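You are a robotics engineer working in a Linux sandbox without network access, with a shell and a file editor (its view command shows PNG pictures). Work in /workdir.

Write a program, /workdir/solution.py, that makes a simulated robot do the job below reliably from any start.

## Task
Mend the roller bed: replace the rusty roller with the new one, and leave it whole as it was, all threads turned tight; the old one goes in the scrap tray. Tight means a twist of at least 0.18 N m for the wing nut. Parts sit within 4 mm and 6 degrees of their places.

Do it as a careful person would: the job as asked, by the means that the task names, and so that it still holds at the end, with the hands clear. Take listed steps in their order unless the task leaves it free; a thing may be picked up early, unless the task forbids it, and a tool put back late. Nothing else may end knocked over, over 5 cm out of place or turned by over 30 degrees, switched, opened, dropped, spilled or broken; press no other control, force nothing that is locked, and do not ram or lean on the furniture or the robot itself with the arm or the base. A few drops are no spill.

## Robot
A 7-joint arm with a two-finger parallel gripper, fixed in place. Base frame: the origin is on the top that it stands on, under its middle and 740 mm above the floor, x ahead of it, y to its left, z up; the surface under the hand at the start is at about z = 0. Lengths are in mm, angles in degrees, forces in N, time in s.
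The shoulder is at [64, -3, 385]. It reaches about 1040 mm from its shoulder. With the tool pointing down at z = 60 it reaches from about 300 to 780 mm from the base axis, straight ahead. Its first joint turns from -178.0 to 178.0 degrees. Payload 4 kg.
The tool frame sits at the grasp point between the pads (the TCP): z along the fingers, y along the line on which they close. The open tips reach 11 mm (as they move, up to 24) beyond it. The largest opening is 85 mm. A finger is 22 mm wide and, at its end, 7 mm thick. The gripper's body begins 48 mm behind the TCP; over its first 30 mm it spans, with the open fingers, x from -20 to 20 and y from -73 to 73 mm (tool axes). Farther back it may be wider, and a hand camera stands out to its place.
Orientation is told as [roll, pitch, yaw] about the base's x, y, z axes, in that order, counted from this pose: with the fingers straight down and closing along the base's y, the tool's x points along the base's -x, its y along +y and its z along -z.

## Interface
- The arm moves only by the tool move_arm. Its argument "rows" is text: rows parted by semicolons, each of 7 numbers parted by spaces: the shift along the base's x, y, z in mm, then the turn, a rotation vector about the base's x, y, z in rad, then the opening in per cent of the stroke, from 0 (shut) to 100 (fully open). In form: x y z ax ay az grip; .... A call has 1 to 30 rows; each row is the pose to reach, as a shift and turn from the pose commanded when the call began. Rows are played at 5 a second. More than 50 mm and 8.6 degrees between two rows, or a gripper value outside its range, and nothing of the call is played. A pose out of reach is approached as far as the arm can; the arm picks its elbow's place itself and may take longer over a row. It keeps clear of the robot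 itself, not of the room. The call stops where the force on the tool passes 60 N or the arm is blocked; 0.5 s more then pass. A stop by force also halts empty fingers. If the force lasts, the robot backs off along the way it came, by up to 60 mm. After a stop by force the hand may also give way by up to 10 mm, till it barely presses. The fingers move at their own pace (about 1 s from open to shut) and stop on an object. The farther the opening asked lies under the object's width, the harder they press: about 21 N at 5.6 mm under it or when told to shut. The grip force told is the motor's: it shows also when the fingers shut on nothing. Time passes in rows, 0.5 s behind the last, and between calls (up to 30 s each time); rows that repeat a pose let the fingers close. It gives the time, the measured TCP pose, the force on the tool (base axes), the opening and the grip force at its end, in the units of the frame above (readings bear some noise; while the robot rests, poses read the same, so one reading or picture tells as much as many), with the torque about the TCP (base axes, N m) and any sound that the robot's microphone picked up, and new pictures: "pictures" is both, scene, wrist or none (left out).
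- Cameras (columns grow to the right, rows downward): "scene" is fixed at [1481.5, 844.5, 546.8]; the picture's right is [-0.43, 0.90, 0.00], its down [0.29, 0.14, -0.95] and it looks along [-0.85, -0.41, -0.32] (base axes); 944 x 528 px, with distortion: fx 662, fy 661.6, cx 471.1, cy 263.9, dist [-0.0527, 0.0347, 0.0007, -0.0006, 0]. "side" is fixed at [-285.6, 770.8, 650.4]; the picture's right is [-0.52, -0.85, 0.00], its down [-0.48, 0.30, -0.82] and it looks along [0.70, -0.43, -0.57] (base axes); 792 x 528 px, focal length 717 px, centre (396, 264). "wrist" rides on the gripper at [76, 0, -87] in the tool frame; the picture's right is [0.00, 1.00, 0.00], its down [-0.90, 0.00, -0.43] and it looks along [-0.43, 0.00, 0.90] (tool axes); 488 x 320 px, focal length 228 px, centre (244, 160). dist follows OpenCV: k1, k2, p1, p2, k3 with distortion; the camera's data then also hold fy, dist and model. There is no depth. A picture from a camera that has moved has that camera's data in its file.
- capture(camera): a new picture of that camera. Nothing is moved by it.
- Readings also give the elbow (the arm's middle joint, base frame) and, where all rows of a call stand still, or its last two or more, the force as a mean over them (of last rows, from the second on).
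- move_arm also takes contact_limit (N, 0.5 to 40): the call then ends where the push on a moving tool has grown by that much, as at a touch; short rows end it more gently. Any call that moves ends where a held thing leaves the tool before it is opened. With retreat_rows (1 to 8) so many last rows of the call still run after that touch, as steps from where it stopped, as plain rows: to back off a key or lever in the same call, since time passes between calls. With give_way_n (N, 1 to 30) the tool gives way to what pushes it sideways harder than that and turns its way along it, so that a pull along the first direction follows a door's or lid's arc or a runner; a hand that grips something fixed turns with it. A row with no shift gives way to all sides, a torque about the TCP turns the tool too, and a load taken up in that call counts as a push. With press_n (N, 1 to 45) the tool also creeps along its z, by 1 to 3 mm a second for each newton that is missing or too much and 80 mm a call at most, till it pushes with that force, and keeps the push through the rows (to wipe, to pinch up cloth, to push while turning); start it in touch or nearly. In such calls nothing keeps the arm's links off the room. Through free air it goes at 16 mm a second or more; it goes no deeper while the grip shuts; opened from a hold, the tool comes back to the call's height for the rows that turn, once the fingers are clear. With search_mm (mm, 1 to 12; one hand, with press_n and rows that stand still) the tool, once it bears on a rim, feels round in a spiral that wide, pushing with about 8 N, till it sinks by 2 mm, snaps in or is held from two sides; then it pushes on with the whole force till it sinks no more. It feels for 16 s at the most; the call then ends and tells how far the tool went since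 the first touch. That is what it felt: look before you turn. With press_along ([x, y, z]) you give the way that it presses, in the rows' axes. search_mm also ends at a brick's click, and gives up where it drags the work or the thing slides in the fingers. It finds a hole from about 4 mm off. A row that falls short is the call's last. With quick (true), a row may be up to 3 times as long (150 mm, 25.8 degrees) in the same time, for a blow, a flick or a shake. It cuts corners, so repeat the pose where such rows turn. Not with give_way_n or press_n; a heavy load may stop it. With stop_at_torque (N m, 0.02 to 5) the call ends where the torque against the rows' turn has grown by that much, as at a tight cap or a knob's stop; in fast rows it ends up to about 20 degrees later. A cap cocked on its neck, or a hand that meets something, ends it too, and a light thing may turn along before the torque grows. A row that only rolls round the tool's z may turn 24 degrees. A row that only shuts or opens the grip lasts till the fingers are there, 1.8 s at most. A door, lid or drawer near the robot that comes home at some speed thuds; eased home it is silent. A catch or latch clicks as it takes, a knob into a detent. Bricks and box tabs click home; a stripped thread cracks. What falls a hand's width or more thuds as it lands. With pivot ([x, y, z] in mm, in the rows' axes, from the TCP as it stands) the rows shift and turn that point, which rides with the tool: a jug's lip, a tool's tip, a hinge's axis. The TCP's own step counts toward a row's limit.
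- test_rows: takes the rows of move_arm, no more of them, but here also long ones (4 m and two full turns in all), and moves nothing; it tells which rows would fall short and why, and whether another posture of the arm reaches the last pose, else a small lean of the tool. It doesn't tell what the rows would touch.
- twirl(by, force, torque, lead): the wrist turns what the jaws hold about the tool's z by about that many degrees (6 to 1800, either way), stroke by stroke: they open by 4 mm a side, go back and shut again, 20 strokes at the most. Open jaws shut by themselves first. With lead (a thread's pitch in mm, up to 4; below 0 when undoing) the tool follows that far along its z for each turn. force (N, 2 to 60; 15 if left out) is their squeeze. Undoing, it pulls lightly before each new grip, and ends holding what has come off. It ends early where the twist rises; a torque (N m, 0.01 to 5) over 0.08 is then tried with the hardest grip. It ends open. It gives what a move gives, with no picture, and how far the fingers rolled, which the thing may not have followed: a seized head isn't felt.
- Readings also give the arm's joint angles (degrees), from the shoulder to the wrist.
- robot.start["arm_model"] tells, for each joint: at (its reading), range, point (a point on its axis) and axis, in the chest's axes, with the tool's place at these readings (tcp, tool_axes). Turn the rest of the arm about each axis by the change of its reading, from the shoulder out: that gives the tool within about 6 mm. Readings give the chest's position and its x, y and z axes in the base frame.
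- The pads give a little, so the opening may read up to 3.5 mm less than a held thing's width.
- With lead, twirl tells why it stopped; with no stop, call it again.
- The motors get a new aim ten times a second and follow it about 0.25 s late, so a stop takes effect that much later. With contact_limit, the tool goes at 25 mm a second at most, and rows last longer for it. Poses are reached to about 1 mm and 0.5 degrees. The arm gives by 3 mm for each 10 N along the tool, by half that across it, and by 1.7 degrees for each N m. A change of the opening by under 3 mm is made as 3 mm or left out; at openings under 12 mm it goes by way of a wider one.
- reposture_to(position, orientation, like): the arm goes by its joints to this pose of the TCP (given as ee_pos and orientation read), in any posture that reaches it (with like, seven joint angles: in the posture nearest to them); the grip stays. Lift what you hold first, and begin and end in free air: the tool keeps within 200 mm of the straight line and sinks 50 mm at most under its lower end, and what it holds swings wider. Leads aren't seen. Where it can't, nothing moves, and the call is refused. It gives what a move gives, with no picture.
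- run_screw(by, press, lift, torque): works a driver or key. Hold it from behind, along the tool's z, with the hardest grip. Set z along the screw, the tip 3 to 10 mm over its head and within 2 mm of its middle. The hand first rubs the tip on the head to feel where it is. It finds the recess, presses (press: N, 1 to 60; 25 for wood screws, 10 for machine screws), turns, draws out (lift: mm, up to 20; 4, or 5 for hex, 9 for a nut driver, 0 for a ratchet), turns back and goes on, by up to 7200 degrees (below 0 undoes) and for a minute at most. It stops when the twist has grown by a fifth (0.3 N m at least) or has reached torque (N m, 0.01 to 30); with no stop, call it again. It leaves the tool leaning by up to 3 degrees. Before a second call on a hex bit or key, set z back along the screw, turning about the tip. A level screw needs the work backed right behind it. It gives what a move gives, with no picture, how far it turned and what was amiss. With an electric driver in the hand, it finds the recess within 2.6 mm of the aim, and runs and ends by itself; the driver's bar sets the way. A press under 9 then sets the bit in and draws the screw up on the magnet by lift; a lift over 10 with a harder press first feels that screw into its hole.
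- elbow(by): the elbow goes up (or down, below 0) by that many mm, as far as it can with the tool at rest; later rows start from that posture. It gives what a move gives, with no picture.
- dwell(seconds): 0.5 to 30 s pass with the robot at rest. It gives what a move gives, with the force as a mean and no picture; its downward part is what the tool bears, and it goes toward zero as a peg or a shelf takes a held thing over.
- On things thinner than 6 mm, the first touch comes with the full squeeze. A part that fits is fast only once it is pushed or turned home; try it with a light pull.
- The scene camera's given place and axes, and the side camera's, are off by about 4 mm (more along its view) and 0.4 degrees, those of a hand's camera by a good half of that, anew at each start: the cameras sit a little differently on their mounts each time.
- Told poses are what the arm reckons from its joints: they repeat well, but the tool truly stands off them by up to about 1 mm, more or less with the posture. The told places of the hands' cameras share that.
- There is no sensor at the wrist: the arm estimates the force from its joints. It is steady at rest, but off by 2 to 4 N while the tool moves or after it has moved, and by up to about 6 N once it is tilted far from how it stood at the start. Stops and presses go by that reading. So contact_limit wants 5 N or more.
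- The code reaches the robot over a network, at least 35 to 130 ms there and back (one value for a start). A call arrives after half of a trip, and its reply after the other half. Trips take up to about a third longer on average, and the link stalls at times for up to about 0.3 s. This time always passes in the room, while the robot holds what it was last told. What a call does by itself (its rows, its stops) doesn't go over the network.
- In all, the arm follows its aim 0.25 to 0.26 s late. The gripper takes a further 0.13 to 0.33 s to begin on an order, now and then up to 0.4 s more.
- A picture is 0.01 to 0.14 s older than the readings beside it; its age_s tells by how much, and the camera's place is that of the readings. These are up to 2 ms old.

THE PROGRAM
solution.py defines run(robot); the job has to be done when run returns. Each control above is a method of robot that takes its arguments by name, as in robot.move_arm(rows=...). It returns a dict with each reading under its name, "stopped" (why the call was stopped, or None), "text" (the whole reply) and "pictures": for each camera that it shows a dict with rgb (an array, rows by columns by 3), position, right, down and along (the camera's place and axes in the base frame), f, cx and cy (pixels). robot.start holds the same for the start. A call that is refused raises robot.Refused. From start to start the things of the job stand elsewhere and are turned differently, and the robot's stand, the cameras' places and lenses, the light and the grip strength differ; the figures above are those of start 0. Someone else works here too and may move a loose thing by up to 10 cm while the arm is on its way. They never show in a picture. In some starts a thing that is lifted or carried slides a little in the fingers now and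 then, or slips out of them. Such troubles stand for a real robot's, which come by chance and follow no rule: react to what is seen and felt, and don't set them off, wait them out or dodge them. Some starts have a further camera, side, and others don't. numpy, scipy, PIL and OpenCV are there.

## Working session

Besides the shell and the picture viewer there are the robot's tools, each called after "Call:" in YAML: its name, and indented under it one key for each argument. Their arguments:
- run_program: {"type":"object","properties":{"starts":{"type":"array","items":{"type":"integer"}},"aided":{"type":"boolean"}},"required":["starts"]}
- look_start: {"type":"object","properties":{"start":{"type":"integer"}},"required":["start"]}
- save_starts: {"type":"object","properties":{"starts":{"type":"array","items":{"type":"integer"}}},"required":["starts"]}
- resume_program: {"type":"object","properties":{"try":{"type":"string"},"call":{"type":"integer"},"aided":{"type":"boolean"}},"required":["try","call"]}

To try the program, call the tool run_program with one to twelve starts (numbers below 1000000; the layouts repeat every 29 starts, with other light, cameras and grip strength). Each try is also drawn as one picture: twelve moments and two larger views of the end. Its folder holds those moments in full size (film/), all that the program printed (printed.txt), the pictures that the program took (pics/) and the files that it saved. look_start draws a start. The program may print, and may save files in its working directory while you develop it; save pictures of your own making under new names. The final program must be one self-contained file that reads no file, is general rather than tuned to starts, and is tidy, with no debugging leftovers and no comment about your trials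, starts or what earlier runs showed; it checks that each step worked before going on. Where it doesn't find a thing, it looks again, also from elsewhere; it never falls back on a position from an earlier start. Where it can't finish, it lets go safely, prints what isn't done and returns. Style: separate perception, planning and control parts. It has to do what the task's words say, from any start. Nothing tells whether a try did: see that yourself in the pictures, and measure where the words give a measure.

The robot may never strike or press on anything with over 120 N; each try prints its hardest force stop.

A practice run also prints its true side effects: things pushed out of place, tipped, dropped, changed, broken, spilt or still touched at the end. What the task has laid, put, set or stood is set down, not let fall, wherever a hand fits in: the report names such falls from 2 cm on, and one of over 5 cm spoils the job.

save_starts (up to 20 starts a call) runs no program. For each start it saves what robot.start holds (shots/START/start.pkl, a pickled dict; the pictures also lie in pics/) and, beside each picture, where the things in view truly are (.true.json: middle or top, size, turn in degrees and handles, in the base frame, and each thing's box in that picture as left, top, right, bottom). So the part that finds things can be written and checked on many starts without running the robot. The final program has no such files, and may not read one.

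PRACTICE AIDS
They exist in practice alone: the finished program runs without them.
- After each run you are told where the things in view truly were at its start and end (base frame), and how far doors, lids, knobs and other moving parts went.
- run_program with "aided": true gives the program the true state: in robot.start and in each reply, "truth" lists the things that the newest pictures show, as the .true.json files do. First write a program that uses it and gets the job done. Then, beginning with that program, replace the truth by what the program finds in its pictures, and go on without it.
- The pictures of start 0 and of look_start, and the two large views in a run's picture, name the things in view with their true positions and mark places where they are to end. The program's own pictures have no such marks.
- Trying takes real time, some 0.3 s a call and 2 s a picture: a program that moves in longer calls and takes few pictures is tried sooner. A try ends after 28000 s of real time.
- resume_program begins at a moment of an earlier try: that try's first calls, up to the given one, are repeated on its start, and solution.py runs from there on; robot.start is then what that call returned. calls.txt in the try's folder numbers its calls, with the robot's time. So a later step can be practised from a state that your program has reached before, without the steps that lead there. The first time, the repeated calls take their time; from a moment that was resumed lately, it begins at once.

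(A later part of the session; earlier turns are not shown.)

Call:
run_program:
  starts: [403,239,268,259,112,281]
  aided: true

```text
start 403: the program ran to its end; ended at 431 s after 205 calls; force stops 0; side effects: none; picture: runs/071_start403/film.png
truly, at the start (base frame, mm): roller middle [342.0, 229.0, 47.0], turned 45.0 degrees; roller middle [387.0, 274.0, 47.0], turned 45.0 degrees; new roller middle [276.0, 418.0, 19.0], turned 158.0 degrees; roller middle [478.0, 365.0, 47.0], turned 45.0 degrees; side guide middle [477.0, 230.0, 68.0], turned 45.0 degrees; side guide middle [343.0, 364.0, 68.0], turned 45.0 degrees; gauge bridge middle [410.0, 297.0, 97.0], turned 45.0 degrees; wing nut middle [477.0, 230.0, 123.0], turned 45.0 degrees; wing nut middle [343.0, 364.0, 123.0], turned 45.0 degrees; rusty roller middle [433.0, 320.0, 47.0], turned 45.0 degrees; bed scrap top [652.0, 588.0, 4.0], turned 18.0 degrees
truly, at the end (base frame, mm): roller middle [342.0, 229.0, 47.0], turned 45.0 degrees; roller middle [387.0, 274.0, 47.0], turned 45.0 degrees; new roller middle [276.0, 418.0, 19.0], turned 158.0 degrees; roller middle [478.0, 365.0, 47.0], turned 45.0 degrees; side guide middle [477.0, 230.0, 68.0], turned 45.0 degrees; side guide middle [343.0, 364.0, 68.0], turned 45.0 degrees; gauge bridge middle [410.0, 297.0, 97.0], turned 45.0 degrees; wing nut middle [562.0, 241.0, 11.0], turned 111.0 degrees; wing nut middle [296.0, 380.0, 8.0], turned 149.0 degrees; rusty roller middle [433.0, 320.0, 47.0], turned 45.0 degrees; bed scrap top [652.0, 588.0, 4.0], turned 18.0 degrees; leaflet middle [98.0, 507.0, 133.0], turned 50.0 degrees
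Stopped: the hand cannot get at the wing nut. Not done: take off a wing nut; take off the bridge; take off a side guide; take off a side guide; lay the rusty roller in the scrap tray; fit the new roller; put back a side guide; put back a side guide; put back the bridge; turn a wing nut on and tight; turn a wing nut on and tight.
REPOSTURE #12; DROP wing nut is  #190 z165; back #190; locate wing nut #192; stand_up wing nut #203; get_free wing nut #203; back #203 calls 206 t 430.9

start 239: the program ran to its end; ended at 951 s after 543 calls; force stops 0; side effects: none; picture: runs/071_start239/film.png
truly, at the start (base frame, mm): roller middle [655.0, -117.0, 47.0], turned 135.0 degrees; roller middle [610.0, -72.0, 47.0], turned 135.0 degrees; new roller middle [737.0, -228.0, 27.0], turned 135.0 degrees; roller middle [519.0, 18.0, 47.0], turned 135.0 degrees; side guide middle [654.0, 18.0, 68.0], turned 135.0 degrees; side guide middle [520.0, -117.0, 68.0], turned 135.0 degrees; gauge bridge middle [587.0, -49.0, 97.0], turned 135.0 degrees; wing nut middle [654.0, 18.0, 123.0], turned 135.0 degrees; wing nut middle [520.0, -117.0, 123.0], turned 135.0 degrees; rusty roller middle [564.0, -27.0, 47.0], turned 135.0 degrees; bed scrap top [317.0, 143.0, 4.0], turned 144.0 degrees; leaflet middle [293.0, -246.0, 133.0], turned 138.0 degrees; scrap tray middle [317.0, 143.0, 20.0], turned 144.0 degrees
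truly, at the end (base frame, mm): roller middle [655.0, -117.0, 47.0], turned 135.0 degrees; roller middle [610.0, -72.0, 47.0], turned 135.0 degrees; new roller middle [565.0, -26.0, 47.0], turned 135.0 degrees; roller middle [519.0, 18.0, 47.0], turned 135.0 degrees; side guide middle [655.0, 17.0, 68.0], turned 135.0 degrees; side guide middle [520.0, -117.0, 68.0], turned 135.0 degrees; gauge bridge middle [587.0, -49.0, 97.0], turned 135.0 degrees; wing nut middle [654.0, 18.0, 123.0], turned -126.0 degrees; wing nut middle [520.0, -117.0, 123.0], turned -154.0 degrees; rusty roller middle [315.0, 144.0, 23.0], turned 144.0 degrees; bed scrap top [317.0, 143.0, 4.0], turned 144.0 degrees; leaflet middle [293.0, -246.0, 133.0], turned 138.0 degrees; scrap tray middle [317.0, 143.0, 20.0], turned 144.0 degrees
The roller bed is mended.
REPOSTURE #12; back #541 calls 544 t 951.0

start 268: the program ran to its end; ended at 965 s after 549 calls; force stops 0; side effects: none; picture: runs/071_start268/film.png
truly, at the start (base frame, mm): roller middle [655.0, -117.0, 47.0], turned 135.0 degrees; roller middle [610.0, -72.0, 47.0], turned 135.0 degrees; new roller middle [737.0, -228.0, 27.0], turned 135.0 degrees; roller middle [519.0, 19.0, 47.0], turned 135.0 degrees; side guide middle [654.0, 18.0, 68.0], turned 135.0 degrees; side guide middle [520.0, -116.0, 68.0], turned 135.0 degrees; gauge bridge middle [587.0, -49.0, 97.0], turned 135.0 degrees; wing nut middle [654.0, 18.0, 123.0], turned 135.0 degrees; wing nut middle [520.0, -116.0, 123.0], turned 135.0 degrees; rusty roller middle [564.0, -27.0, 47.0], turned 135.0 degrees; bed scrap top [317.0, 143.0, 4.0], turned 144.0 degrees; leaflet middle [293.0, -245.0, 133.0], turned 138.0 degrees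; scrap tray middle [317.0, 143.0, 20.0], turned 144.0 degrees
truly, at the end (base frame, mm): roller middle [655.0, -117.0, 47.0], turned 135.0 degrees; roller middle [610.0, -72.0, 47.0], turned 135.0 degrees; new roller middle [565.0, -26.0, 47.0], turned 135.0 degrees; roller middle [519.0, 19.0, 47.0], turned 135.0 degrees; side guide middle [655.0, 17.0, 68.0], turned 135.0 degrees; side guide middle [521.0, -117.0, 68.0], turned 135.0 degrees; gauge bridge middle [588.0, -50.0, 97.0], turned 135.0 degrees; wing nut middle [654.0, 18.0, 123.0], turned -136.0 degrees; wing nut middle [520.0, -116.0, 123.0], turned -141.0 degrees; rusty roller middle [315.0, 145.0, 23.0], turned 144.0 degrees; bed scrap top [317.0, 143.0, 4.0], turned 144.0 degrees; leaflet middle [293.0, -245.0, 133.0], turned 138.0 degrees; scrap tray middle [317.0, 143.0, 20.0], turned 144.0 degrees
The roller bed is mended.
REPOSTURE #12; back #547 calls 550 t 964.6

start 259: the program ran to its end; ended at 956 s after 540 calls; force stops 0; side effects: none; picture: runs/071_start259/film.png
truly, at the start (base frame, mm): roller middle [307.0, 335.0, 47.0], turned 45.0 degrees; roller middle [352.0, 380.0, 47.0], turned 45.0 degrees; new roller middle [257.0, 274.0, 19.0], turned -132.0 degrees; roller middle [443.0, 471.0, 47.0], turned 45.0 degrees; side guide middle [442.0, 336.0, 68.0], turned 45.0 degrees; side guide middle [308.0, 470.0, 68.0], turned 45.0 degrees; gauge bridge middle [375.0, 403.0, 97.0], turned 45.0 degrees; wing nut middle [442.0, 336.0, 123.0], turned 45.0 degrees; wing nut middle [307.0, 470.0, 123.0], turned 45.0 degrees; rusty roller middle [397.0, 426.0, 47.0], turned 45.0 degrees; bed scrap top [542.0, 659.0, 4.0], turned 14.0 degrees
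truly, at the end (base frame, mm): roller middle [307.0, 335.0, 47.0], turned 45.0 degrees; roller middle [352.0, 380.0, 47.0], turned 45.0 degrees; new roller middle [398.0, 426.0, 47.0], turned -135.0 degrees; roller middle [443.0, 471.0, 47.0], turned 45.0 degrees; side guide middle [442.0, 337.0, 68.0], turned 45.0 degrees; side guide middle [308.0, 471.0, 68.0], turned 45.0 degrees; gauge bridge middle [375.0, 404.0, 97.0], turned 45.0 degrees; wing nut middle [442.0, 336.0, 123.0], turned -99.0 degrees; wing nut middle [307.0, 470.0, 123.0], turned 106.0 degrees; rusty roller middle [538.0, 659.0, 23.0], turned 13.0 degrees; bed scrap top [542.0, 659.0, 4.0], turned 14.0 degrees; leaflet middle [103.0, 565.0, 133.0], turned 54.0 degrees; scrap tray middle [542.0, 659.0, 20.0], turned 14.0 degrees
The roller bed is mended.
REPOSTURE #13; back #538 calls 541 t 955.8

start 112: the program ran to its end; ended at 1005 s after 548 calls; force stops 0; side effects: none; picture: runs/071_start112/film.png
truly, at the start (base frame, mm): roller middle [596.0, 330.0, 47.0], turned -180.0 degrees; roller middle [532.0, 330.0, 47.0], turned -180.0 degrees; new roller middle [733.0, 310.0, 27.0], turned -180.0 degrees; roller middle [404.0, 330.0, 47.0], turned -180.0 degrees; side guide middle [500.0, 425.0, 68.0], turned -180.0 degrees; side guide middle [500.0, 235.0, 68.0], turned -180.0 degrees; gauge bridge middle [500.0, 330.0, 97.0], turned -180.0 degrees; wing nut middle [500.0, 425.0, 123.0], turned -180.0 degrees; wing nut middle [500.0, 235.0, 123.0], turned -180.0 degrees; rusty roller middle [468.0, 330.0, 47.0], turned -180.0 degrees; bed scrap top [148.0, 305.0, 4.0], turned 149.0 degrees; leaflet middle [404.0, -4.0, 133.0], turned -172.0 degrees
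truly, at the end (base frame, mm): roller middle [596.0, 330.0, 47.0], turned -180.0 degrees; roller middle [532.0, 330.0, 47.0], turned -180.0 degrees; new roller middle [469.0, 331.0, 47.0], turned 180.0 degrees; roller middle [404.0, 330.0, 47.0], turned -180.0 degrees; side guide middle [501.0, 425.0, 68.0], turned 180.0 degrees; side guide middle [501.0, 235.0, 68.0], turned 180.0 degrees; gauge bridge middle [501.0, 330.0, 97.0], turned -180.0 degrees; wing nut middle [500.0, 425.0, 123.0], turned -80.0 degrees; wing nut middle [500.0, 235.0, 123.0], turned -131.0 degrees; rusty roller middle [140.0, 310.0, 23.0], turned 149.0 degrees; bed scrap top [148.0, 305.0, 4.0], turned 149.0 degrees; scrap tray middle [148.0, 305.0, 20.0], turned 149.0 degrees
The roller bed is mended.
REPOSTURE #13; back #368; locate wing nut #369; back #546 calls 549 t 1005.4

start 281: the program ran to its end; ended at 982 s after 536 calls; force stops 0; side effects: none; picture: runs/071_start281/film.png
truly, at the start (base frame, mm): roller middle [236.0, 335.0, 47.0], turned 45.0 degrees; roller middle [281.0, 380.0, 47.0], turned 45.0 degrees; new roller middle [197.0, 253.0, 22.0], turned 54.0 degrees; roller middle [372.0, 471.0, 47.0], turned 45.0 degrees; side guide middle [371.0, 336.0, 68.0], turned 45.0 degrees; side guide middle [237.0, 470.0, 68.0], turned 45.0 degrees; gauge bridge middle [304.0, 403.0, 97.0], turned 45.0 degrees; wing nut middle [371.0, 336.0, 123.0], turned 45.0 degrees; wing nut middle [237.0, 470.0, 123.0], turned 45.0 degrees; rusty roller middle [327.0, 426.0, 47.0], turned 45.0 degrees; bed scrap top [488.0, 729.0, 4.0], turned 63.0 degrees; leaflet middle [66.0, 647.0, 133.0], turned 50.0 degrees
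truly, at the end (base frame, mm): roller middle [236.0, 335.0, 47.0], turned 45.0 degrees; roller middle [281.0, 380.0, 47.0], turned 45.0 degrees; new roller middle [327.0, 426.0, 47.0], turned 45.0 degrees; roller middle [372.0, 471.0, 47.0], turned 45.0 degrees; side guide middle [371.0, 336.0, 68.0], turned 45.0 degrees; side guide middle [237.0, 471.0, 68.0], turned 45.0 degrees; gauge bridge middle [304.0, 403.0, 97.0], turned 45.0 degrees; wing nut middle [371.0, 336.0, 123.0], turned -81.0 degrees; wing nut middle [237.0, 470.0, 123.0], turned 125.0 degrees; rusty roller middle [495.0, 746.0, 23.0], turned 65.0 degrees; bed scrap top [488.0, 729.0, 4.0], turned 63.0 degrees; leaflet middle [66.0, 647.0, 133.0], turned 50.0 degrees; scrap tray middle [488.0, 729.0, 20.0], turned 63.0 degrees
The roller bed is mended.
back #534 calls 537 t 981.8
```

```bash
cd /workdir && ls runs/071_start403 runs/071_start403/pics | tail -30 && tail -40 runs/071_start403/log.txt && tail -25 runs/071_start403/calls.txt | cut -c1-260
```

```text
000_wrist.json
000_wrist.png
018_wrist.json
018_wrist.png
021_wrist.json
021_wrist.png
023_wrist.json
023_wrist.png
026_wrist.json
026_wrist.png
030_wrist.json
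030_wrist.png
033_wrist.json
033_wrist.png
037_wrist.json
037_wrist.png
042_wrist.json
042_wrist.png
132_wrist.json
132_wrist.png
136_wrist.json
136_wrist.png
143_wrist.json
143_wrist.png
230_wrist.json
230_wrist.png
234_wrist.json
234_wrist.png
238_wrist.json
238_wrist.png
    inspect #108 False q0.54 [ 0.  0. 26.][0. 0. 0.] ERR [ 0.1  0.5 -0.9] yaw 23.3 tilt 0
    inspect #111 False q0.00 [ 0.  0. 26.][0. 0. 0.] ERR [ 0.1  0.2 -0.9] yaw 23.3 tilt 0
    > let_go  #111
> remove wing nut #113
  > undo  #113
    > reach  #113
      grip #120 [-0.2 -0.5 25.6] w16.8
      = None
    grip #125 [ 0.4  0.1 26.2] w16.8
    grip #130 [ 0.6  0.  26.6] w15.6
    grip #135 [ 0.2  0.1 27.6] w15.6
    grip #140 [ 0.1  0.2 27.5] w15.6
    grip #145 [ 0.5  0.  28.7] w15.6
    grip #150 [ 0.5  0.1 29.5] w15.6
    grip #155 [-0.   0.3 29.7] w15.6
    grip #160 [ 0.4  0.  30.2] w15.6
    grip #165 [ 0.1  0.3 30.7] w15.6
    rises #168 False [343.3 363.8 143.1]
    grip #172 [ 0.4  0.1 32. ] w15.6
    rises #175 False [343.1 363.9 144.1]
    grip #179 [ 0.2  0.3 32. ] w15.6
    rises #182 False [343.2 363.6 144.4]
    grip #186 [ 0.4  0.  33. ] w15.6
    rises #188 True [342.5 363.9 147.9]
    = None
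  > park  #189
    #190 t370 [356.7 439.4 164.7] F [0.9, -2.5, -0.8] Tz 0.04 w 0.0 stopped in row 5: the held thing left the tool; the commanded pose is now the measured one 
    ! Lost('the wing nut is not where it should be')
  ! Lost('the wing nut is not where it should be')
> back_off  #190
> felt_on_stud  #192
  = False
> locate wing nut #192
  = TOPPLED [292.8 377.3   0.4][   0.     0.  -122.6] ERR [-1.1  0.6  0.4] yaw -1.6 tilt 90
> stand_up wing nut #203
  > take wing nut #203
    > get_free wing nut #203
    ! Trouble('the hand cannot get at the wing nut')
  ! Trouble('the hand cannot get at the wing nut')
> back_off  #203
181 354.8 s move_arm
182 355.6 s move_arm
183 357.8 s move_arm
184 360.7 s move_arm
185 361.5 s move_arm
186 363.3 s move_arm
187 366.3 s move_arm
188 367.1 s move_arm
189 368.4 s move_arm
190 369.9 s move_arm
191 371.3 s move_arm
192 373.7 s move_arm
193 375.5 s move_arm
194 378.8 s move_arm
195 379.6 s move_arm
196 380.4 s move_arm
197 411.8 s move_arm
198 413.0 s move_arm
199 413.8 s move_arm
200 414.9 s move_arm
201 419.1 s move_arm
202 420.1 s move_arm
203 420.9 s move_arm
204 429.5 s move_arm
205 430.9 s move_arm
```

View /workdir/runs/071_start403/film.png

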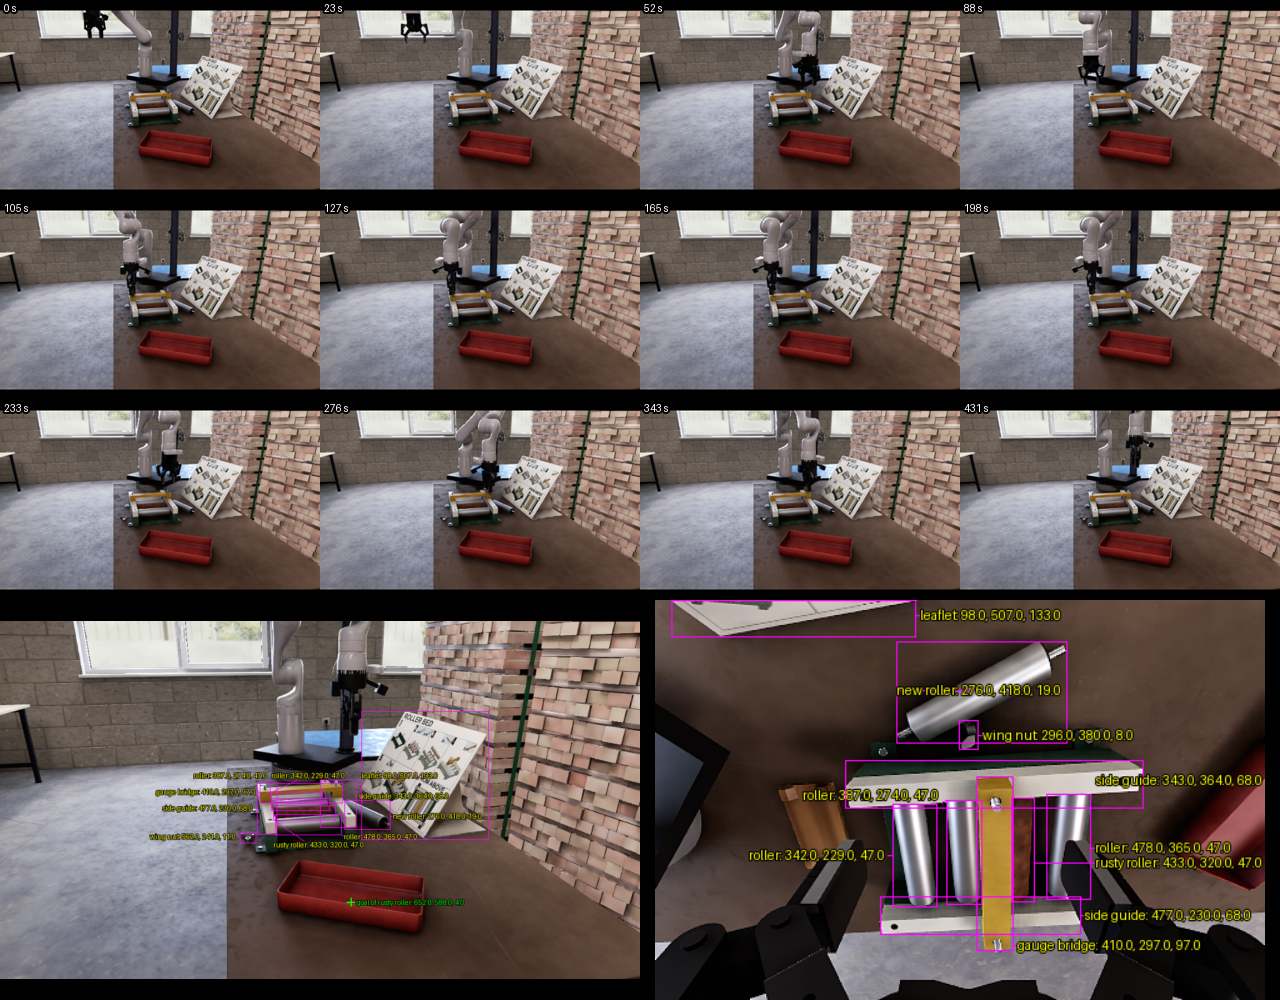

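```bash
cd /workdir && cat src/00_head.py src/40_hand.py
```

```text
"""Mend the roller bed: swap the rusty roller for the new one and rebuild the bed.

Perception finds the things in the pictures, planning chooses grips, parking places
and paths, control moves the arm, and the job strings the steps together.
Lengths are in mm, angles in degrees, and everything is in the robot's base frame
unless it is said to be in a thing's own frame.
"""
import contextlib
import copy
import functools
import heapq
import itertools
from dataclasses import dataclass

import cv2
import numpy as np
from scipy import ndimage
from scipy.spatial.transform import Rotation


class Trouble(Exception):
    """A step cannot be done."""


class Setback(Trouble):
    """A step went wrong, but may be tried again."""


class Blocked(Setback):
    """The hand does not get where it should."""


class Lost(Setback):
    """A thing is not where it should be, on the bench or in the hand."""

    def __init__(self, thing):
        super().__init__(f"the {thing.kind.name} is not where it should be")
        thing.lost = True


# ======================================================================================
# Geometry
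# ======================================================================================

def turn(axis, degrees):
    """Rotation matrix about the axis 'x', 'y' or 'z'."""
    return Rotation.from_euler(axis, degrees, degrees=True).as_matrix()


def wrap(degrees, period=360.0):
    return (degrees + period / 2) % period - period / 2


def unit(vector):
    return vector / np.linalg.norm(vector, axis=-1, keepdims=True)


def grid(xs, ys, zs):
    """All combinations of the given coordinates, as rows."""
    return np.stack(np.meshgrid(xs, ys, zs, indexing="ij"), -1).reshape(-1, 3).astype(float)


def disc(centre, radius, step):
    """Grid points on the bench around a centre."""
    offsets = np.arange(-radius, radius + 1, step)
    points = grid(offsets, offsets, [0])
    return points[np.linalg.norm(points, axis=1) <= radius] + (centre[0], centre[1], 0)


def with_yaws(centres, yaws):
    """Level poses, as rows of x, y and yaw."""
    return np.column_stack([np.repeat(centres[:, :2], len(yaws), 0), np.tile(yaws, len(centres))])


def placed(poses, points):
    """Points of a thing's frame for each of many level poses."""
    c, s = np.cos(np.radians(poses[:, 2:])), np.sin(np.radians(poses[:, 2:]))
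    x, y, z = points.T
    return np.stack([poses[:, :1] + c * x - s * y, poses[:, 1:2] + s * x + c * y, z + 0 * c], -1)


class Pose:
    """A frame: its origin p and its axes, the columns of R."""

    def __init__(self, p=(0, 0, 0), R=None):
        self.p = np.array(p, float)
        self.R = np.eye(3) if R is None else np.array(R, float)

    @staticmethod
    def flat(x, y, yaw, z=0.0):
        return Pose((x, y, z), turn("z", yaw))

    @property
    def yaw(self):
        return float(np.degrees(np.arctan2(self.R[1, 0], self.R[0, 0])))

    @property
    def tilt(self):
        return float(np.degrees(np.arccos(np.clip(self.R[2, 2], -1, 1))))

    def __call__(self, points):
        return np.asarray(points, float) @ self.R.T + self.p

    def __matmul__(self, other):
        return Pose(self(other.p), self.R @ other.R)

    def inverse(self):
        return Pose(-self.R.T @ self.p, self.R.T)

    def local(self, points):
        return (np.asarray(points, float) - self.p) @ self.R

    def shifted(self, shift):
        return Pose(self.p + shift, self.R)

    def raised(self, height):
        return self.shifted((0, 0, height))

    def at_height(self, z):
        return self.raised(z - self.p[2])

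    def backed(self, distance):
        """This frame moved back along its own z."""
        return self.shifted(-distance * self.R[:, 2])

    def turned(self, axis, degrees):
        """This frame turned about one of its own axes."""
        return Pose(self.p, self.R @ turn(axis, degrees))

    def swung(self, point, spin):
        """This frame turned about a point by a rotation matrix."""
        return Pose(point + spin @ (self.p - point), spin @ self.R)

    def nudged(self, change):
        """This frame moved in its own axes by three shifts and three turns."""
        return self @ Pose(change[:3], Rotation.from_rotvec(np.radians(change[3:])).as_matrix())

    def toward(self, other, share):
        spin = Rotation.from_matrix(self.R.T @ other.R).as_rotvec()
        return Pose(self.p + share * (other.p - self.p), self.R @ Rotation.from_rotvec(share * spin).as_matrix())

    def distance(self, other):
        return float(np.linalg.norm(other.p - self.p))

    def angle(self, other):
        return float(np.degrees(Rotation.from_matrix(other.R @ self.R.T).magnitude()))

    def near(self, other, distance, angle):
        return self.distance(other) < distance and self.angle(other) < angle


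class Box:
    """A box between two corners of a frame."""

    def __init__(self, low, high, frame=Pose()):
        self.low, self.high, self.frame = np.minimum(low, high) * 1.0, np.maximum(low, high) * 1.0, frame

    @staticmethod
    def standing(length, width, top, x=0.0, y=0.0, foot=0.0):
        return Box((x - length / 2, y - width / 2, foot), (x + length / 2, y + width / 2, top))

    def points(self, count=2):
        """A lattice through the box; by default its corners."""
        return self.frame(grid(*np.linspace(self.low, self.high, count).T))


def moved(boxes, pose):
    return [Box(box.low, box.high, pose @ box.frame) for box in boxes]


class Solids:
    """Boxes, stacked for quick tests."""

    def __init__(self, boxes):
        self.centres = np.array([box.frame((box.low + box.high) / 2) for box in boxes])
        self.axes = np.array([box.frame.R for box in boxes])
        self.halves = np.array([(box.high - box.low) / 2 for box in boxes])

    def hold(self, points):
        """Which of the points lie within these boxes."""
        local = np.einsum("pfi,fia->pfa", points[:, None] - self.centres, self.axes)
        return (np.abs(local) < self.halves).all(-1).any(-1)

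    def gap(self, pose, fixed):
        """The least gap between these boxes, riding on a pose, and fixed ones; below 0 if they meet."""
        axes = pose.R @ self.axes
        apart = fixed.centres - pose(self.centres)[:, None]
        cosines = np.abs(axes.transpose(0, 2, 1)[:, None] @ fixed.axes)
        own = np.abs(apart @ axes) - self.halves[:, None] - np.einsum("mfab,fb->mfa", cosines, fixed.halves)
        other = (np.abs(np.einsum("mfi,fib->mfb", apart, fixed.axes)) - fixed.halves
                 - np.einsum("mfab,ma->mfb", cosines, self.halves))
        return float(np.maximum(own.max(-1), other.max(-1)).min())


# ======================================================================================
# Skills: looking, taking and putting
# ======================================================================================

class Worker:
    """Handles things with the arm, checks each step and keeps the world up to date."""

    TOUCH, PUSH, PULL = 8.0, 12.0, 25.0
    NUDGES = [(0, 0, 0), (0, 0, 0), (0.9, 0, 0), (-0.9, 0, 0), (0, 0.9, 0), (0, -0.9, 0), (0, 0, 0.5), (0, 0, -0.5),
              (1.8, 0, 0), (-1.8, 0, 0), (0, 1.8, 0), (0, -1.8, 0)]

    def __init__(self, arm, world):
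        self.arm, self.world = arm, world
        self.held = self.hold = self.held_width = None

    # ---- moving ----

    @property
    def held_pose(self):
        return level(self.held.kind, self.arm.pose @ self.hold)

    def riding(self):
        """The boxes that move with the tool: of the hand, of the held thing and of the room that it may sag into."""
        sags = () if not self.held else (0,) if self.held.kind.small else (0, SAG)
        return hand_boxes(self.arm.width) + [box for sag in sags
                                             for box in moved(self.held.kind.boxes, self.hold.raised(sag))]

    def take_hold(self, thing, hold):
        """Note that the fingers have shut on a thing, which lies at `hold` in the tool's frame."""
        self.held, self.hold, self.held_width = thing, hold, min(thing.kind.width, self.arm.width)

    def release(self):
        """Note that the held thing is out of the hand, and lies on the bench under it."""
        thing, pose = self.held, self.held_pose
        thing.pose, self.held = Pose.flat(*pose.p[:2], pose.yaw, thing.kind.lying_z), None
        return thing

    def check_hold(self):
        if self.held and self.arm.width < max(self.held_width - 5, 1.5):
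            raise Lost(self.release())

    def travel(self, target):
        for leg in plan_route(self.world, self.held, self.arm.aim, target, self.riding()):
            arrived = self.arm.follow(leg)
            self.check_hold()
            if not arrived:
                raise Blocked("the hand did not get through")
            self.arm.settle()
            if may_flip_wrist(self.arm.aim) and may_flip_wrist(target):
                self.arm.raise_elbow(12)
            elif leans(self.arm.aim):
                self.arm.raise_elbow(35)

    def mend_posture(self):
        """Undo a flip of the arm, high over all things."""
        arm = self.arm
        if arm.flipped:
            arm.move(arm.aim.turned("z", arm.joints[6] - np.clip(arm.joints[6], -145, 145)))
            self.travel(within_reach(straightened(arm.aim).at_height(HIGH_UP)))
        if arm.flipped:
            arm.raise_elbow(35)
            arm.reposture(arm.pose)

    def reaches(self, target):
        """Travel to a pose that the job can do without. False if the hand does not get there."""
        try:
            self.travel(target)
        except Blocked:
            with contextlib.suppress(Blocked):
                self.mend_posture()
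            return False
        return True

    def feel(self, target, force):
        arrived = self.arm.feel(target, force)
        self.check_hold()
        return arrived

    def back_off(self):
        """Draw the hand back from what it is at; if it is not carrying anything, it opens first."""
        arm = self.arm
        if not self.held and arm.opening == 0:
            arm.set_opening(min(arm.width + 12, Arm.STROKE))
        arm.feel(within_reach(arm.aim.raised(HOVER) if self.held else arm.aim.backed(HOVER)), self.PULL)

    # ---- looking ----

    def look_for(self, thing):
        """A view that heeds what all else that is known hides."""
        view = self.arm.look().behind(self.world.boxes(thing, self.held))
        self.check_hold()
        return view.behind(moved(self.held.kind.boxes, self.held_pose), wholly=True) if self.held else view

    def look_from(self, point, distance, heading, thing):
        """A view of a point from about this distance, or None if the hand cannot get there."""
        tool = plan_look(point, distance, heading, self.riding(), self.world.obstacles(self.held))
        return self.look_for(thing) if tool and self.reaches(tool) else None

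    def locate(self, thing):
        """Find a thing that is not where it was: from above that place, from higher up, then from all around."""
        kind, last, world = thing.kind.upright or thing.kind, thing.pose, self.world
        around = Solids(world.boxes(thing)), Solids(world.boxes(thing, *world.knockable(thing)))
        first, close, spread = (190, 110, 20) if kind is NUT else (280, 190, 60)
        looks = [(last.p * (1, 1, 0), first, 170), (last.p * (1, 1, 0), 330, 300)]
        looks += [(world.bed(offset), first + 30, 220) for offset in grid((0, -260, 260), (-130, 190), [0])]
        if not self.held:
            self.arm.set_opening(Arm.STROKE)
        best = Sighting(FAINT, None, None)
        for point, distance, radius in looks:
            view = self.look_from(point, distance, last.yaw + 90, thing)
            seen = view and search_fallen([view], kind, point, radius, *around)
            if seen and seen.quality > FAINT:
                views = [self.look_from(seen.pose.p, close, seen.pose.yaw + angle, thing) for angle in (90, 30)]
                seen = search_fallen([other for other in views if other] + [view], kind, seen.pose.p, spread, *around)
                best = seen if seen and seen.quality > best.quality else best
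            if best.quality > SURE:
                break
        if best.pose is None:
            raise Trouble(f"the {kind.name} is nowhere to be seen")
        turned = best.kind.symmetric and abs(wrap(best.pose.yaw - last.yaw)) > 90
        thing.kind, thing.pose, thing.lost = best.kind, level(best.kind, best.pose.turned("z", 180 * turned)), False
        if thing.seat and self.in_seat(thing, thing.pose):
            thing.pose = thing.seat

    def locate_displaced(self, thing):
        """Find the long parts whose place a fallen thing has taken. A nut, or what is hidden, waits till its turn."""
        for other in self.world.knockable(thing):
            if not other.kind.small and Solids(thing.kind.boxes).gap(thing.pose, Solids(other.boxes)) < -4:
                with contextlib.suppress(Trouble):
                    self.locate(other)

    @staticmethod
    def in_seat(thing, pose):
        pose = level(thing.kind, pose.turned("z", 180 * (abs(wrap(pose.yaw - thing.seat.yaw)) > 90)))
        return pose.near(thing.seat, 5 if thing.kind.round else 3.5, 4)

    def confirm(self, thing, pose, distance, angle):
        """The exact pose of a thing that lies nearly as expected, or None.

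        If a search has found it just where a close look had missed it, that look is a poor one, as in glare.
        """
        seen = recheck([self.look_for(thing)], thing.kind, pose)
        if seen and seen.near(pose, distance, angle):
            return seen
        found_again, thing.missed_at = thing.missed_at and thing.pose.near(thing.missed_at, 4, 4), thing.pose
        return pose if found_again else None

    def inspect(self):
        """See how the held thing lies in the fingers. False if that is not clear; a Setback if it has tilted far."""
        kind, view = self.held.kind, self.arm.look()
        self.check_hold()
        hold = None if kind.upright else find_in_hand(view, self.arm.pose, kind, self.hold)
        before, self.hold = self.hold, hold or self.hold
        if not kind.small and before.angle(self.hold) > 14:
            raise Setback(f"the {kind.name} has tilted in the fingers")
        return hold is not None

    # ---- taking ----

    def still_there(self, thing, grip, distance):
        """Look at a thing that is about to be taken, and correct the grip if it lies nearly as expected."""
        if thing.seated:
            return True
        seen = self.confirm(thing, grip.pose, distance, 30 if thing.kind.small else 6)
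        if seen:
            grip.pose, thing.pose = seen, level(thing.kind, seen)
        return seen is not None

    def close_on(self, thing, grip):
        """Bring the hand to a grip, making sure that the thing is there, and shut the fingers; returns their width."""
        arm = self.arm
        arm.set_opening(grip.opening)
        self.travel(grip.tool.backed(HOVER))
        if not self.still_there(thing, grip, 7):
            raise Lost(thing)
        thing.tried += (grip.tool,)
        arm.move(grip.tool.backed(HOVER - 10))
        arm.feel(grip.tool, self.PUSH)
        if arm.pose.distance(grip.tool) > 3.5 or not self.still_there(thing, grip, 4):
            raise Lost(thing)
        return arm.set_opening(0)

    def get_free(self, thing):
        """Carry or draw a thing that lies awkwardly into the open, if there is a way; it is then to be found anew."""
        arm, grip = self.arm, plan_any_grip(self.world, thing)
        end = grip and plan_freeing(self.world, thing, grip)
        if end is None:
            return
        if self.close_on(thing, grip) > 2:
            self.take_hold(thing, arm.pose.inverse() @ grip.pose)
            if not can_lift(thing, grip):
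                self.feel(arm.aim.raised(3), self.PULL)
                self.feel(end.raised(3), self.PULL)
            elif self.feel(arm.aim.raised(HOVER), self.PULL):
                self.travel(end.raised(HOVER))
            self.touch_down(arm.aim.at_height(end.p[2]))
            self.release()
        raise Lost(thing)

    def take(self, thing, onward):
        """Grip a thing and lift it clear. `onward(hold)` is the cost of what is to follow."""
        grip = plan_grip(self.world, thing, onward)
        eludes = propped(thing.kind, thing.pose) and len(thing.tried) % 2
        if grip is None or eludes or under_stand(thing.kind, thing.pose):
            self.get_free(thing)
        if grip is None:
            raise Trouble(f"the hand cannot get at the {thing.kind.name}")
        if not -3 < self.close_on(thing, grip) - thing.kind.width < 1.8:
            raise Lost(thing)
        self.take_hold(thing, self.arm.pose.inverse() @ grip.pose)
        self.inspect()
        self.lift()
        thing.tried, thing.missed_at = (), None

    def lift(self):
        thing, start = self.held, self.arm.aim
        height, thing.pose = free_height(self.world, thing, thing.pose), copy.copy(thing.pose)
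        for x, y, _ in self.NUDGES:
            if self.feel(start.shifted((x, y, height)), self.PULL):
                if not self.inspect():
                    self.feel(within_reach(self.arm.aim.raised(15)), self.PULL)
                return
            self.arm.move(self.arm.aim.raised(-2))
        self.arm.feel(start, self.TOUCH)
        self.held = None
        raise Lost(thing)

    # ---- putting ----

    def let_go(self, spare=10.0):
        """Open the fingers a little and draw the hand back; returns the pose in which the thing was left."""
        pose, thing = self.held_pose, self.release()
        self.arm.set_opening(thing.kind.width + spare)
        self.arm.move(within_reach(self.arm.aim.backed(HOVER)))
        return pose

    def hover_over(self, goal, height):
        """Bring the held thing over a goal; returns the pose, alike to the goal, that it is to take, or None."""
        _, pose = plan_setting(self.world, self.held, self.hold, goal)
        if pose:
            self.travel((pose @ self.hold.inverse()).raised(height))
        return pose

    def touch_down(self, tool):
        """Lower the hand to about a pose, till it meets something."""
        for _ in range(3):
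            if self.feel(tool.raised(-4), self.TOUCH) or self.arm.pose.p[2] < tool.p[2] + 1.5:
                return

    def park(self):
        """Set the held thing down on a free place of the bench."""
        thing = self.held
        if thing.parking and Solids(thing.kind.boxes).gap(thing.parking, Solids(self.world.boxes(thing))) < 4:
            thing.parking = None
        for _ in range(4):
            thing.parking = thing.parking or plan_parking(self.world, thing, self.held_pose, [(0, self.hold)])[1]
            if thing.parking is None:
                break
            pose = self.hover_over(thing.parking, HOVER)
            if pose:
                self.inspect()
                tool = pose @ self.hold.inverse()
                self.arm.move(tool.raised(HOVER - 5))
                self.touch_down(tool)
                self.inspect()
                if self.held_pose.p[2] < pose.p[2] + (12 if thing.kind.small else 5):
                    self.let_go()
                    return
                self.feel(tool.raised(HOVER), self.PULL)
                self.world.blocked += moved(thing.kind.boxes, thing.parking)
            thing.parking = None
        raise Trouble(f"the {thing.kind.name} could not be set down")

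    def stand_up(self, thing):
        """Take a part that lies on its side, lean the hand and let the part tip onto its foot.

        If the hold or the room does not allow that, the part is laid down in the open. False if it is the room.
        """
        arm, kind = self.arm, thing.kind
        self.take(thing, lambda hold: tipping_cost(kind, hold))
        well_held = tipping_cost(kind, self.hold) < np.inf
        plan = well_held and plan_tipping(self.world, thing, self.hold)
        if not plan:
            thing.parking = None
            self.park()
            return not well_held
        place, tool = plan
        self.travel(tool.raised(HOVER))
        if kind.small:
            self.feel(tool, self.TOUCH)
        else:
            self.touch_down(tool)
        self.release()
        thing.kind, thing.pose = kind.upright, place
        arm.set_opening(kind.width + 7)
        arm.feel(drawn_back(arm.aim).raised(2), self.PULL)
        arm.feel(within_reach(arm.aim.raised(HOVER)), self.PULL)
        self.locate(thing)
        return True

    def insert(self):
        """Lower the held part into its seat on the bed and let it go there."""
        thing = self.held
        height = above = free_height(self.world, thing, thing.seat)
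        pose = self.hover_over(thing.seat, height + SAG + 3)
        if pose is None:
            thing.parking = None
            raise Setback(f"the {thing.kind.name} cannot be fitted as it is held")
        self.inspect()
        first_hold = self.hold
        for x, y, yaw in self.NUDGES:
            tool = (pose @ Pose.flat(x, y, yaw)) @ self.hold.inverse()
            self.feel(tool.raised(above), self.PULL)
            self.feel(tool.raised(-4), self.PUSH)
            self.inspect()
            above = self.held_pose.p[2] - pose.p[2]
            if above < 2.5:
                thing.pose = self.let_go()
                return
            above += 4
            self.feel(self.arm.aim.raised(4), self.PULL)
            self.inspect()
            if self.hold.angle(first_hold) > 8:     # one end has caught; it needs a new grip
                break
        self.feel(self.arm.aim.raised(max(height - above - HOVER, 0) + SAG), self.PULL)
        raise Setback(f"the {thing.kind.name} does not go into its seat")

    def see_again(self, thing):
        """Where a thing that has just been let go is seen to lie."""
        pose, quality = fit_edges([self.arm.look()], thing.kind.outline, thing.pose, (4, 4, 4, 0, 2, 2))
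        if quality < 0.55:
            raise Lost(thing)
        return pose
```

```bash
cd /workdir && cat src/45_nuts.py src/50_job.py
```

```text
# ======================================================================================
# Skills: the wing nuts
# ======================================================================================

def on_stud(nut):
    return nut.pose.distance(nut.seat) < THREAD_TOP - BRIDGE_TOP + 1


class NutTurner:
    """Turns a wing nut on its stud in half turns of the wrist, gripping the hub along the wings."""

    SWING, OPENING = 90.0, 50.0
    THREAD_ANGLE = 360 * (THREAD_TOP - BRIDGE_TOP) / PITCH
    AIMED_TWIST, LEAST_TWIST = 0.6, 0.35

    def __init__(self, worker, nut):
        self.worker, self.arm, self.nut = worker, worker.arm, nut

    def tool_at(self, angle, foot):
        """The tool at a wrist angle, on the nut with its foot at this height."""
        stud = self.nut.seat.p
        return hand_down((stud[0], stud[1], max(foot, stud[2]) + NUT.grip[2]), bearing(stud) + angle)

    def grip(self):
        if not 13 < self.arm.set_opening(0) < NUT_SIZE[0] + 3:
            raise Lost(self.nut)

    def reach(self):
        """Come down on the nut on its stud and grip it."""
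        arm, worker, foot = self.arm, self.worker, self.nut.pose.p[2]
        arm.set_opening(self.OPENING)
        worker.travel(self.tool_at(0, foot).raised(HOVER))
        wings = find_wings(arm.look(), self.nut.pose)
        tool = self.tool_at(wrap(wings - bearing(self.nut.seat.p) + 10, 180) - 10, foot)
        worker.travel(tool.raised(HOVER))
        arm.feel(tool, worker.PUSH)
        if arm.pose.distance(tool) > 3.5:
            raise Blocked("the fingers do not get down to the wing nut")
        self.grip()

    def felt_on_stud(self):
        """Whether a nut that was lost over its stud has fallen onto it."""
        nut, last = self.nut, self.nut.pose
        if np.linalg.norm((last.p - nut.seat.p)[:2]) > 25:
            return False
        try:
            nut.pose, nut.lost = nut.seat.at_height(THREAD_TOP), False
            self.reach()
        except Setback:
            nut.pose, nut.lost = last, True
        self.worker.back_off()
        return not nut.lost

    def regrip(self, angle, foot):
        """Let go, turn the wrist back to an angle and take the nut again."""
        self.worker.held = None
        self.arm.set_opening(self.OPENING)
        if self.arm.aim.tilt < 179:
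            self.arm.move(self.tool_at(wrist_angle(self.arm.aim), foot))
        if self.arm.roll(angle - wrist_angle(self.arm.aim)):
            self.arm.settle()
        self.arm.move(self.tool_at(angle, foot))
        self.grip()

    def rises(self):
        """Whether the nut follows a light pull; if it does not, the hand goes back down."""
        arm, aim, before = self.arm, self.arm.aim, self.arm.pose.p[2]
        for pull in (3, 5.5, 8):
            arm.move(aim.raised(pull))
            if arm.pose.p[2] - before > 1.5:
                return True
            if arm.lift < -4:
                break
        arm.move(aim)
        return False

    def undo(self):
        """Turn the nut off its thread and lift it off the stud."""
        arm, foot = self.arm, self.nut.pose.p[2]
        self.reach()
        for stroke in range(int(2 * self.THREAD_ANGLE / 180)):
            angle = self.SWING - wrist_angle(arm.aim)
            if not arm.roll(angle, PITCH * angle / 360, step=20 if stroke else 10, stop_at_torque=2.0):
                if abs(arm.twist) > 1:
                    raise Trouble("the wing nut is seized")
                raise Setback("the wing nut slips in the fingers")
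            foot = min(foot + PITCH * angle / 360, THREAD_TOP)
            self.nut.pose = self.nut.seat.at_height(foot)
            if foot > THREAD_TOP - 2.3 and self.rises() and self.lift_off():
                return
            self.regrip(-self.SWING, foot)
        raise Trouble("the wing nut does not come off")

    def lift_off(self):
        worker, aim = self.worker, self.arm.aim
        worker.take_hold(self.nut, usual_hold(NUT))
        if worker.feel(aim.at_height(STUD_TOP + 12 + NUT.grip[2]), worker.PUSH):
            return True
        self.arm.move(aim.raised(-3))
        return False

    def bring(self):
        """Take the nut, from the bench or where it lies loose on its stud, and hold it over the thread."""
        worker = self.worker
        if on_stud(self.nut):
            self.reach()
            worker.take_hold(self.nut, usual_hold(NUT))
            return
        worker.take(self.nut, lambda hold: 0.0)
        heading = (self.tool_at(self.SWING, THREAD_TOP) @ worker.hold).yaw
        if not worker.hover_over(Pose.flat(*self.nut.seat.p[:2], heading, THREAD_TOP), STUD_TOP + 12 - THREAD_TOP):
            raise Setback("the wing nut cannot be put on as it is held")

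    def swing_to(self, angle, sink=0.0):
        """Turn the hand about the stud."""
        start, shares = self.arm.aim, np.linspace(0, 1, 25)[1:]
        by = angle - wrist_angle(start)
        if abs(by) > 20:
            poses = [start.swung(self.nut.seat.p, turn("z", by * t)).raised(-sink * t) for t in shares]
            self.arm.follow(poses, stop_at_torque=0.6)
        self.worker.check_hold()

    def put_on(self):
        """Feel the nut down onto its thread and turn it till the thread has caught."""
        arm, worker = self.arm, self.worker
        self.bring()
        for _ in range(3):
            self.swing_to(self.SWING)
            tool = arm.aim.raised(THREAD_TOP - worker.held_pose.p[2])
            worker.feel(tool.raised(-3), worker.TOUCH)
            if arm.pose.p[2] > tool.p[2] + 2:
                worker.feel(arm.aim.raised(-4), worker.TOUCH)
            if arm.pose.p[2] > tool.p[2] + 3.5:
                arm.seek_hole(worker.TOUCH, 6)
            self.swing_to(-self.SWING, sink=PITCH)
            if not self.rises():
                worker.held, self.nut.pose = None, self.nut.seat.at_height(THREAD_TOP)
                return
        raise Setback("the wing nut does not catch the thread")

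    def tighten(self):
        """Turn a nut that has caught down the thread till it is tight."""
        arm, turned = self.arm, 90.0
        while turned < 2 * self.THREAD_ANGLE:
            self.regrip(self.SWING, THREAD_TOP - PITCH * turned / 360)
            step = 20 if turned < 0.8 * self.THREAD_ANGLE else 8
            arm.roll(-2 * self.SWING, -PITCH / 2, step, stop_at_torque=0.45)
            while arm.twist < self.AIMED_TWIST and wrist_angle(arm.aim) > 3 - self.SWING:
                arm.roll(-6 if arm.twist < 0.25 else -3)
            turned += self.SWING - wrist_angle(arm.aim)
            if arm.twist >= self.AIMED_TWIST:
                held_against = arm.twist
                arm.set_opening(self.OPENING)
                if held_against - arm.twist > self.LEAST_TWIST:
                    arm.move(arm.aim.raised(HOVER))
                    if turned < 0.7 * self.THREAD_ANGLE:
                        raise Trouble("the wing nut jams before it is down")
                    self.nut.pose = self.nut.seat
                    return
        raise Trouble("the wing nut does not get tight")


# ======================================================================================
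# The job
# ======================================================================================

class Job:
    """Takes stock and does the steps in their order."""

    def __init__(self, robot):
        self.arm, self.world = Arm(robot), World()
        self.worker = Worker(self.arm, self.world)
        self.nuts, self.guides = [], []
        self.bridge = self.rusty = self.new = self.tray = None

    # ---- taking stock ----

    def overview(self, point, angle):
        """A view from high over a point, or None if the arm cannot get there."""
        arm = self.arm
        outward = unit((point - SHOULDER) * (1, 1, 0))
        radius = np.clip(np.linalg.norm((point - SHOULDER)[:2]), 330, 630)
        tool = hand_down(SHOULDER + radius * outward, bearing(point) + angle).at_height(HIGH_UP)
        if not arm.rise_to(HIGH_UP):
            return None
        if not arm.follow(arc(arm.aim, tool, 45)):
            try:
                arm.reposture(tool)
            except Blocked:
                return None
        arm.settle()
        return arm.look()

    def first_sight_of_bed(self):
        arm = self.arm
        views = [View(picture) for picture in arm.robot.start["pictures"].values()]
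        for _ in range(2):
            places = [pose.p for pose in spot_bed(views)[:3]]
            places += [SHOULDER + turn("z", swing) @ (arm.aim.p - SHOULDER) for swing in (0, -25, 25)]
            for place in places:
                view = self.overview(place, 0)
                bed = view and find_bed(view)
                if bed:
                    return bed
            views = arm.fixed_views()
        raise Trouble("the roller bed is nowhere to be seen")

    def find_around_bed(self, views, kind, needed):
        """A thing that stands around the bed; if it is needed and not in the views, look from other places."""
        bed, known = self.world.bed, self.world.boxes()

        def seek(some, centre, radius, least=SURE):
            return search([view.behind(known) for view in some], kind, centre, radius, least)

        pose = seek(views, bed.p, 560 if kind is TRAY else 460)
        if needed:
            for x, (y, angle) in itertools.product((330, -330), ((120, 90), (-80, -90))):
                view = None if pose else self.overview(bed((x, y, 0)), angle)
                if view:
                    views.append(view)
                    pose = seek(views[::-1], bed((x, y, 0)), 330)
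            pose = pose or seek(views, bed.p, 560, FAINT)
            if pose is None:
                raise Trouble(f"the {kind.name} is nowhere to be seen")
        return pose and Thing(kind, pose)

    def survey(self):
        """Find the bed and all around it, and plan where the parts that come off will wait."""
        arm, world = self.arm, self.world
        arm.set_opening(Arm.STROKE)
        arm.rise_to(HIGH_UP)
        with contextlib.suppress(Blocked):
            arm.unwind()
            self.worker.mend_posture()
        bed = self.first_sight_of_bed()
        views = [view for view in (self.overview(bed.p, angle) for angle in (-95, 0, 95)) if view]
        bed, arm.mount = calibrate(views, bed)
        self.take_stock(views, bed)
        for nut, angle in zip(self.nuts, (70, -70)):
            if self.worker.reaches(hand_down(nut.pose.p + (0, 0, 60), bearing(nut.pose.p) + angle)):
                views.append(arm.look())
        bed, arm.mount = calibrate(views, bed)
        self.take_stock(views, bed)
        self.look_over_tray(views)
        world.bench = Bench(views, bed)
        plan_waiting(world, self.guides + [self.bridge], self.nuts)

    def look_over_tray(self, views):
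        """From the side the tray shows only its far rims, and those may be hidden; from above it shows both ends."""
        tray, known = self.tray, self.world.boxes(self.tray)
        above = self.worker.look_from(tray.pose.p, 290, tray.pose.yaw + 90, tray)
        if above:
            tray.pose = search([above] + [view.behind(known) for view in views], TRAY, tray.pose.p, 150) or tray.pose

    def take_stock(self, views, bed):
        def part(kind, x, y, yaw, z):
            seat = bed @ Pose.flat(x, y, yaw, z)
            return Thing(kind, seat, seat)

        world, slot = self.world, find_rusty_slot(views, bed)
        self.nuts = [part(NUT, 0, y, 0, BRIDGE_TOP) for y in (-RAIL_Y, RAIL_Y)]
        self.guides = [part(GUIDE, 0, y, 0, RAIL_TOP) for y in (-RAIL_Y, RAIL_Y)]
        self.bridge, self.rusty = part(BRIDGE, 0, 0, 90, GUIDE_TOP), part(RUSTY_ROLLER, slot, 0, 90, SLOT_Z)
        world.bed, world.things = bed, self.nuts + self.guides + [self.bridge, self.rusty]
        world.fixed = STAND_BOXES + moved(FRAME_BOXES, bed)
        world.fixed += [box for x in SLOTS_X if x != slot for box in part(NEW_ROLLER, x, 0, 90, SLOT_Z).boxes]
        found = {}
        for kind in (LEAFLET, TRAY, NEW_ROLLER, REST):
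            found[kind] = self.find_around_bed(views, kind, needed=kind in (TRAY, NEW_ROLLER))
            world.things += [found[kind]] if found[kind] else []
        self.tray, self.new = found[TRAY], found[NEW_ROLLER]
        self.new.seat = self.rusty.seat
        if found[LEAFLET]:      # the guide beside it goes first, which leaves the bed's open side to the hand
            self.guides.sort(key=lambda guide: guide.seat.distance(found[LEAFLET].pose))
        if not found[REST] and self.new.pose.p[2] > ROLLER_RADIUS + 4:
            world.things.append(Thing(REST, self.new.pose.at_height(0)))

    # ---- the steps ----

    def persist(self, thing, step):
        """Do a step till it has worked. After a setback, first find the thing again and stand it up."""
        worker, setback = self.worker, None
        for _ in range(14):
            try:
                if worker.held:
                    worker.park()
                worker.mend_posture()
                if thing.lost and not (thing.kind is NUT and NutTurner(worker, thing).felt_on_stud()):
                    worker.locate(thing)
                    worker.locate_displaced(thing)
                if not thing.kind.upright:
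                    step(thing)
                    return
                if not worker.stand_up(thing) and step == self.remove:
                    return      # it can wait on its side till it is needed, when there is more room
            except Setback as latest:
                setback = latest
                worker.back_off()
        raise Trouble(setback or f"the {thing.kind.name} does not stand up")

    def setting_cost(self, thing, goal):
        return lambda hold: plan_setting(self.world, thing, hold, goal)[0] if goal else 0.0

    def remove(self, thing):
        if thing.parking and thing.pose.near(thing.parking, 20, 45 if thing.kind is NUT else 5):
            return
        if thing.kind is NUT and on_stud(thing):
            NutTurner(self.worker, thing).undo()
        else:
            self.worker.take(thing, self.setting_cost(thing, thing.parking))
        self.worker.park()

    def in_tray(self, pose):
        ends = self.tray.pose.local(pose(grid((-ROLLER_BODY / 2, ROLLER_BODY / 2), [0], [0])))
        return bool(np.all(np.abs(ends) < np.multiply(TRAY_SIZE, (0.5, 0.5, 0.9))))

    def scrap(self, roller):
        if not self.in_tray(roller.pose):
            self.worker.take(roller, lambda hold: plan_scrapping(self.world, roller, hold, self.tray)[0])
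            self.lay_in_tray(roller)
            roller.pose = self.worker.see_again(roller)
            if not self.in_tray(roller.pose):
                raise Lost(roller)

    def lay_in_tray(self, roller):
        arm, worker, tray = self.arm, self.worker, self.tray
        for _ in range(4):
            _, pose = plan_scrapping(self.world, roller, worker.hold, tray)
            if pose is None:
                break
            worker.travel((pose @ worker.hold.inverse()).raised(HOVER))
            seen = worker.confirm(tray, tray.pose, 30, 20)
            if seen and seen.near(tray.pose, 4, 2):
                worker.inspect()
                tool = pose @ worker.hold.inverse()
                worker.feel(tool, worker.TOUCH)
                if arm.pose.p[2] > tool.p[2] + 2:
                    worker.feel(tool, worker.TOUCH)
                worker.inspect()
                if worker.held_pose.near(level(roller.kind, pose), 7, 5):
                    worker.let_go(spare=8)
                    roller.pose = level(roller.kind, pose).at_height(TRAY_FLOOR + ROLLER_RADIUS)
                    return
                worker.feel(tool.raised(HOVER), worker.PULL)
            if seen:
                tray.pose = seen
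            else:
                worker.locate(tray)
        raise Setback("the rusty roller could not be laid in the tray")

    def fit(self, thing):
        worker = self.worker
        if not thing.seated:
            worker.take(thing, self.setting_cost(thing, thing.seat))
            worker.insert()
            if not worker.in_seat(thing, worker.see_again(thing)):
                raise Lost(thing)
        thing.pose, thing.parking = thing.seat, None

    def fasten(self, nut):
        turner = NutTurner(self.worker, nut)
        turner.put_on()
        turner.tighten()
        nut.parking = None

    def steps(self):
        """What is to be done, in order: (in words, thing, step)."""
        return ([("take off a wing nut", nut, self.remove) for nut in self.nuts]
                + [("take off the bridge", self.bridge, self.remove)]
                + [("take off a side guide", guide, self.remove) for guide in self.guides]
                + [("lay the rusty roller in the scrap tray", self.rusty, self.scrap),
                   ("fit the new roller", self.new, self.fit)]
                + [("put back a side guide", guide, self.fit) for guide in self.guides]
                + [("put back the bridge", self.bridge, self.fit)]
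                + [("turn a wing nut on and tight", nut, self.fasten) for nut in self.nuts])

    def withdraw(self):
        """Set down what is held, open the fingers and take the hand up and clear."""
        arm, worker = self.arm, self.worker
        try:
            if worker.held:
                worker.park()
        except Trouble:
            arm.feel(arm.aim.at_height(NUT.grip[2]), worker.TOUCH)
        worker.held = None
        worker.back_off()
        arm.rise_to(260)

    def run(self):
        to_do = [("find the things and mend the bed",)]
        try:
            self.survey()
            to_do = self.steps()
            while to_do:
                self.persist(*to_do[0][1:])
                to_do.pop(0)
        except Trouble as trouble:
            print(f"Stopped: {trouble}. Not done: " + "; ".join(step[0] for step in to_do) + ".")
        else:
            print("The roller bed is mended.")
        self.withdraw()


def run(robot):
    Job(robot).run()
```

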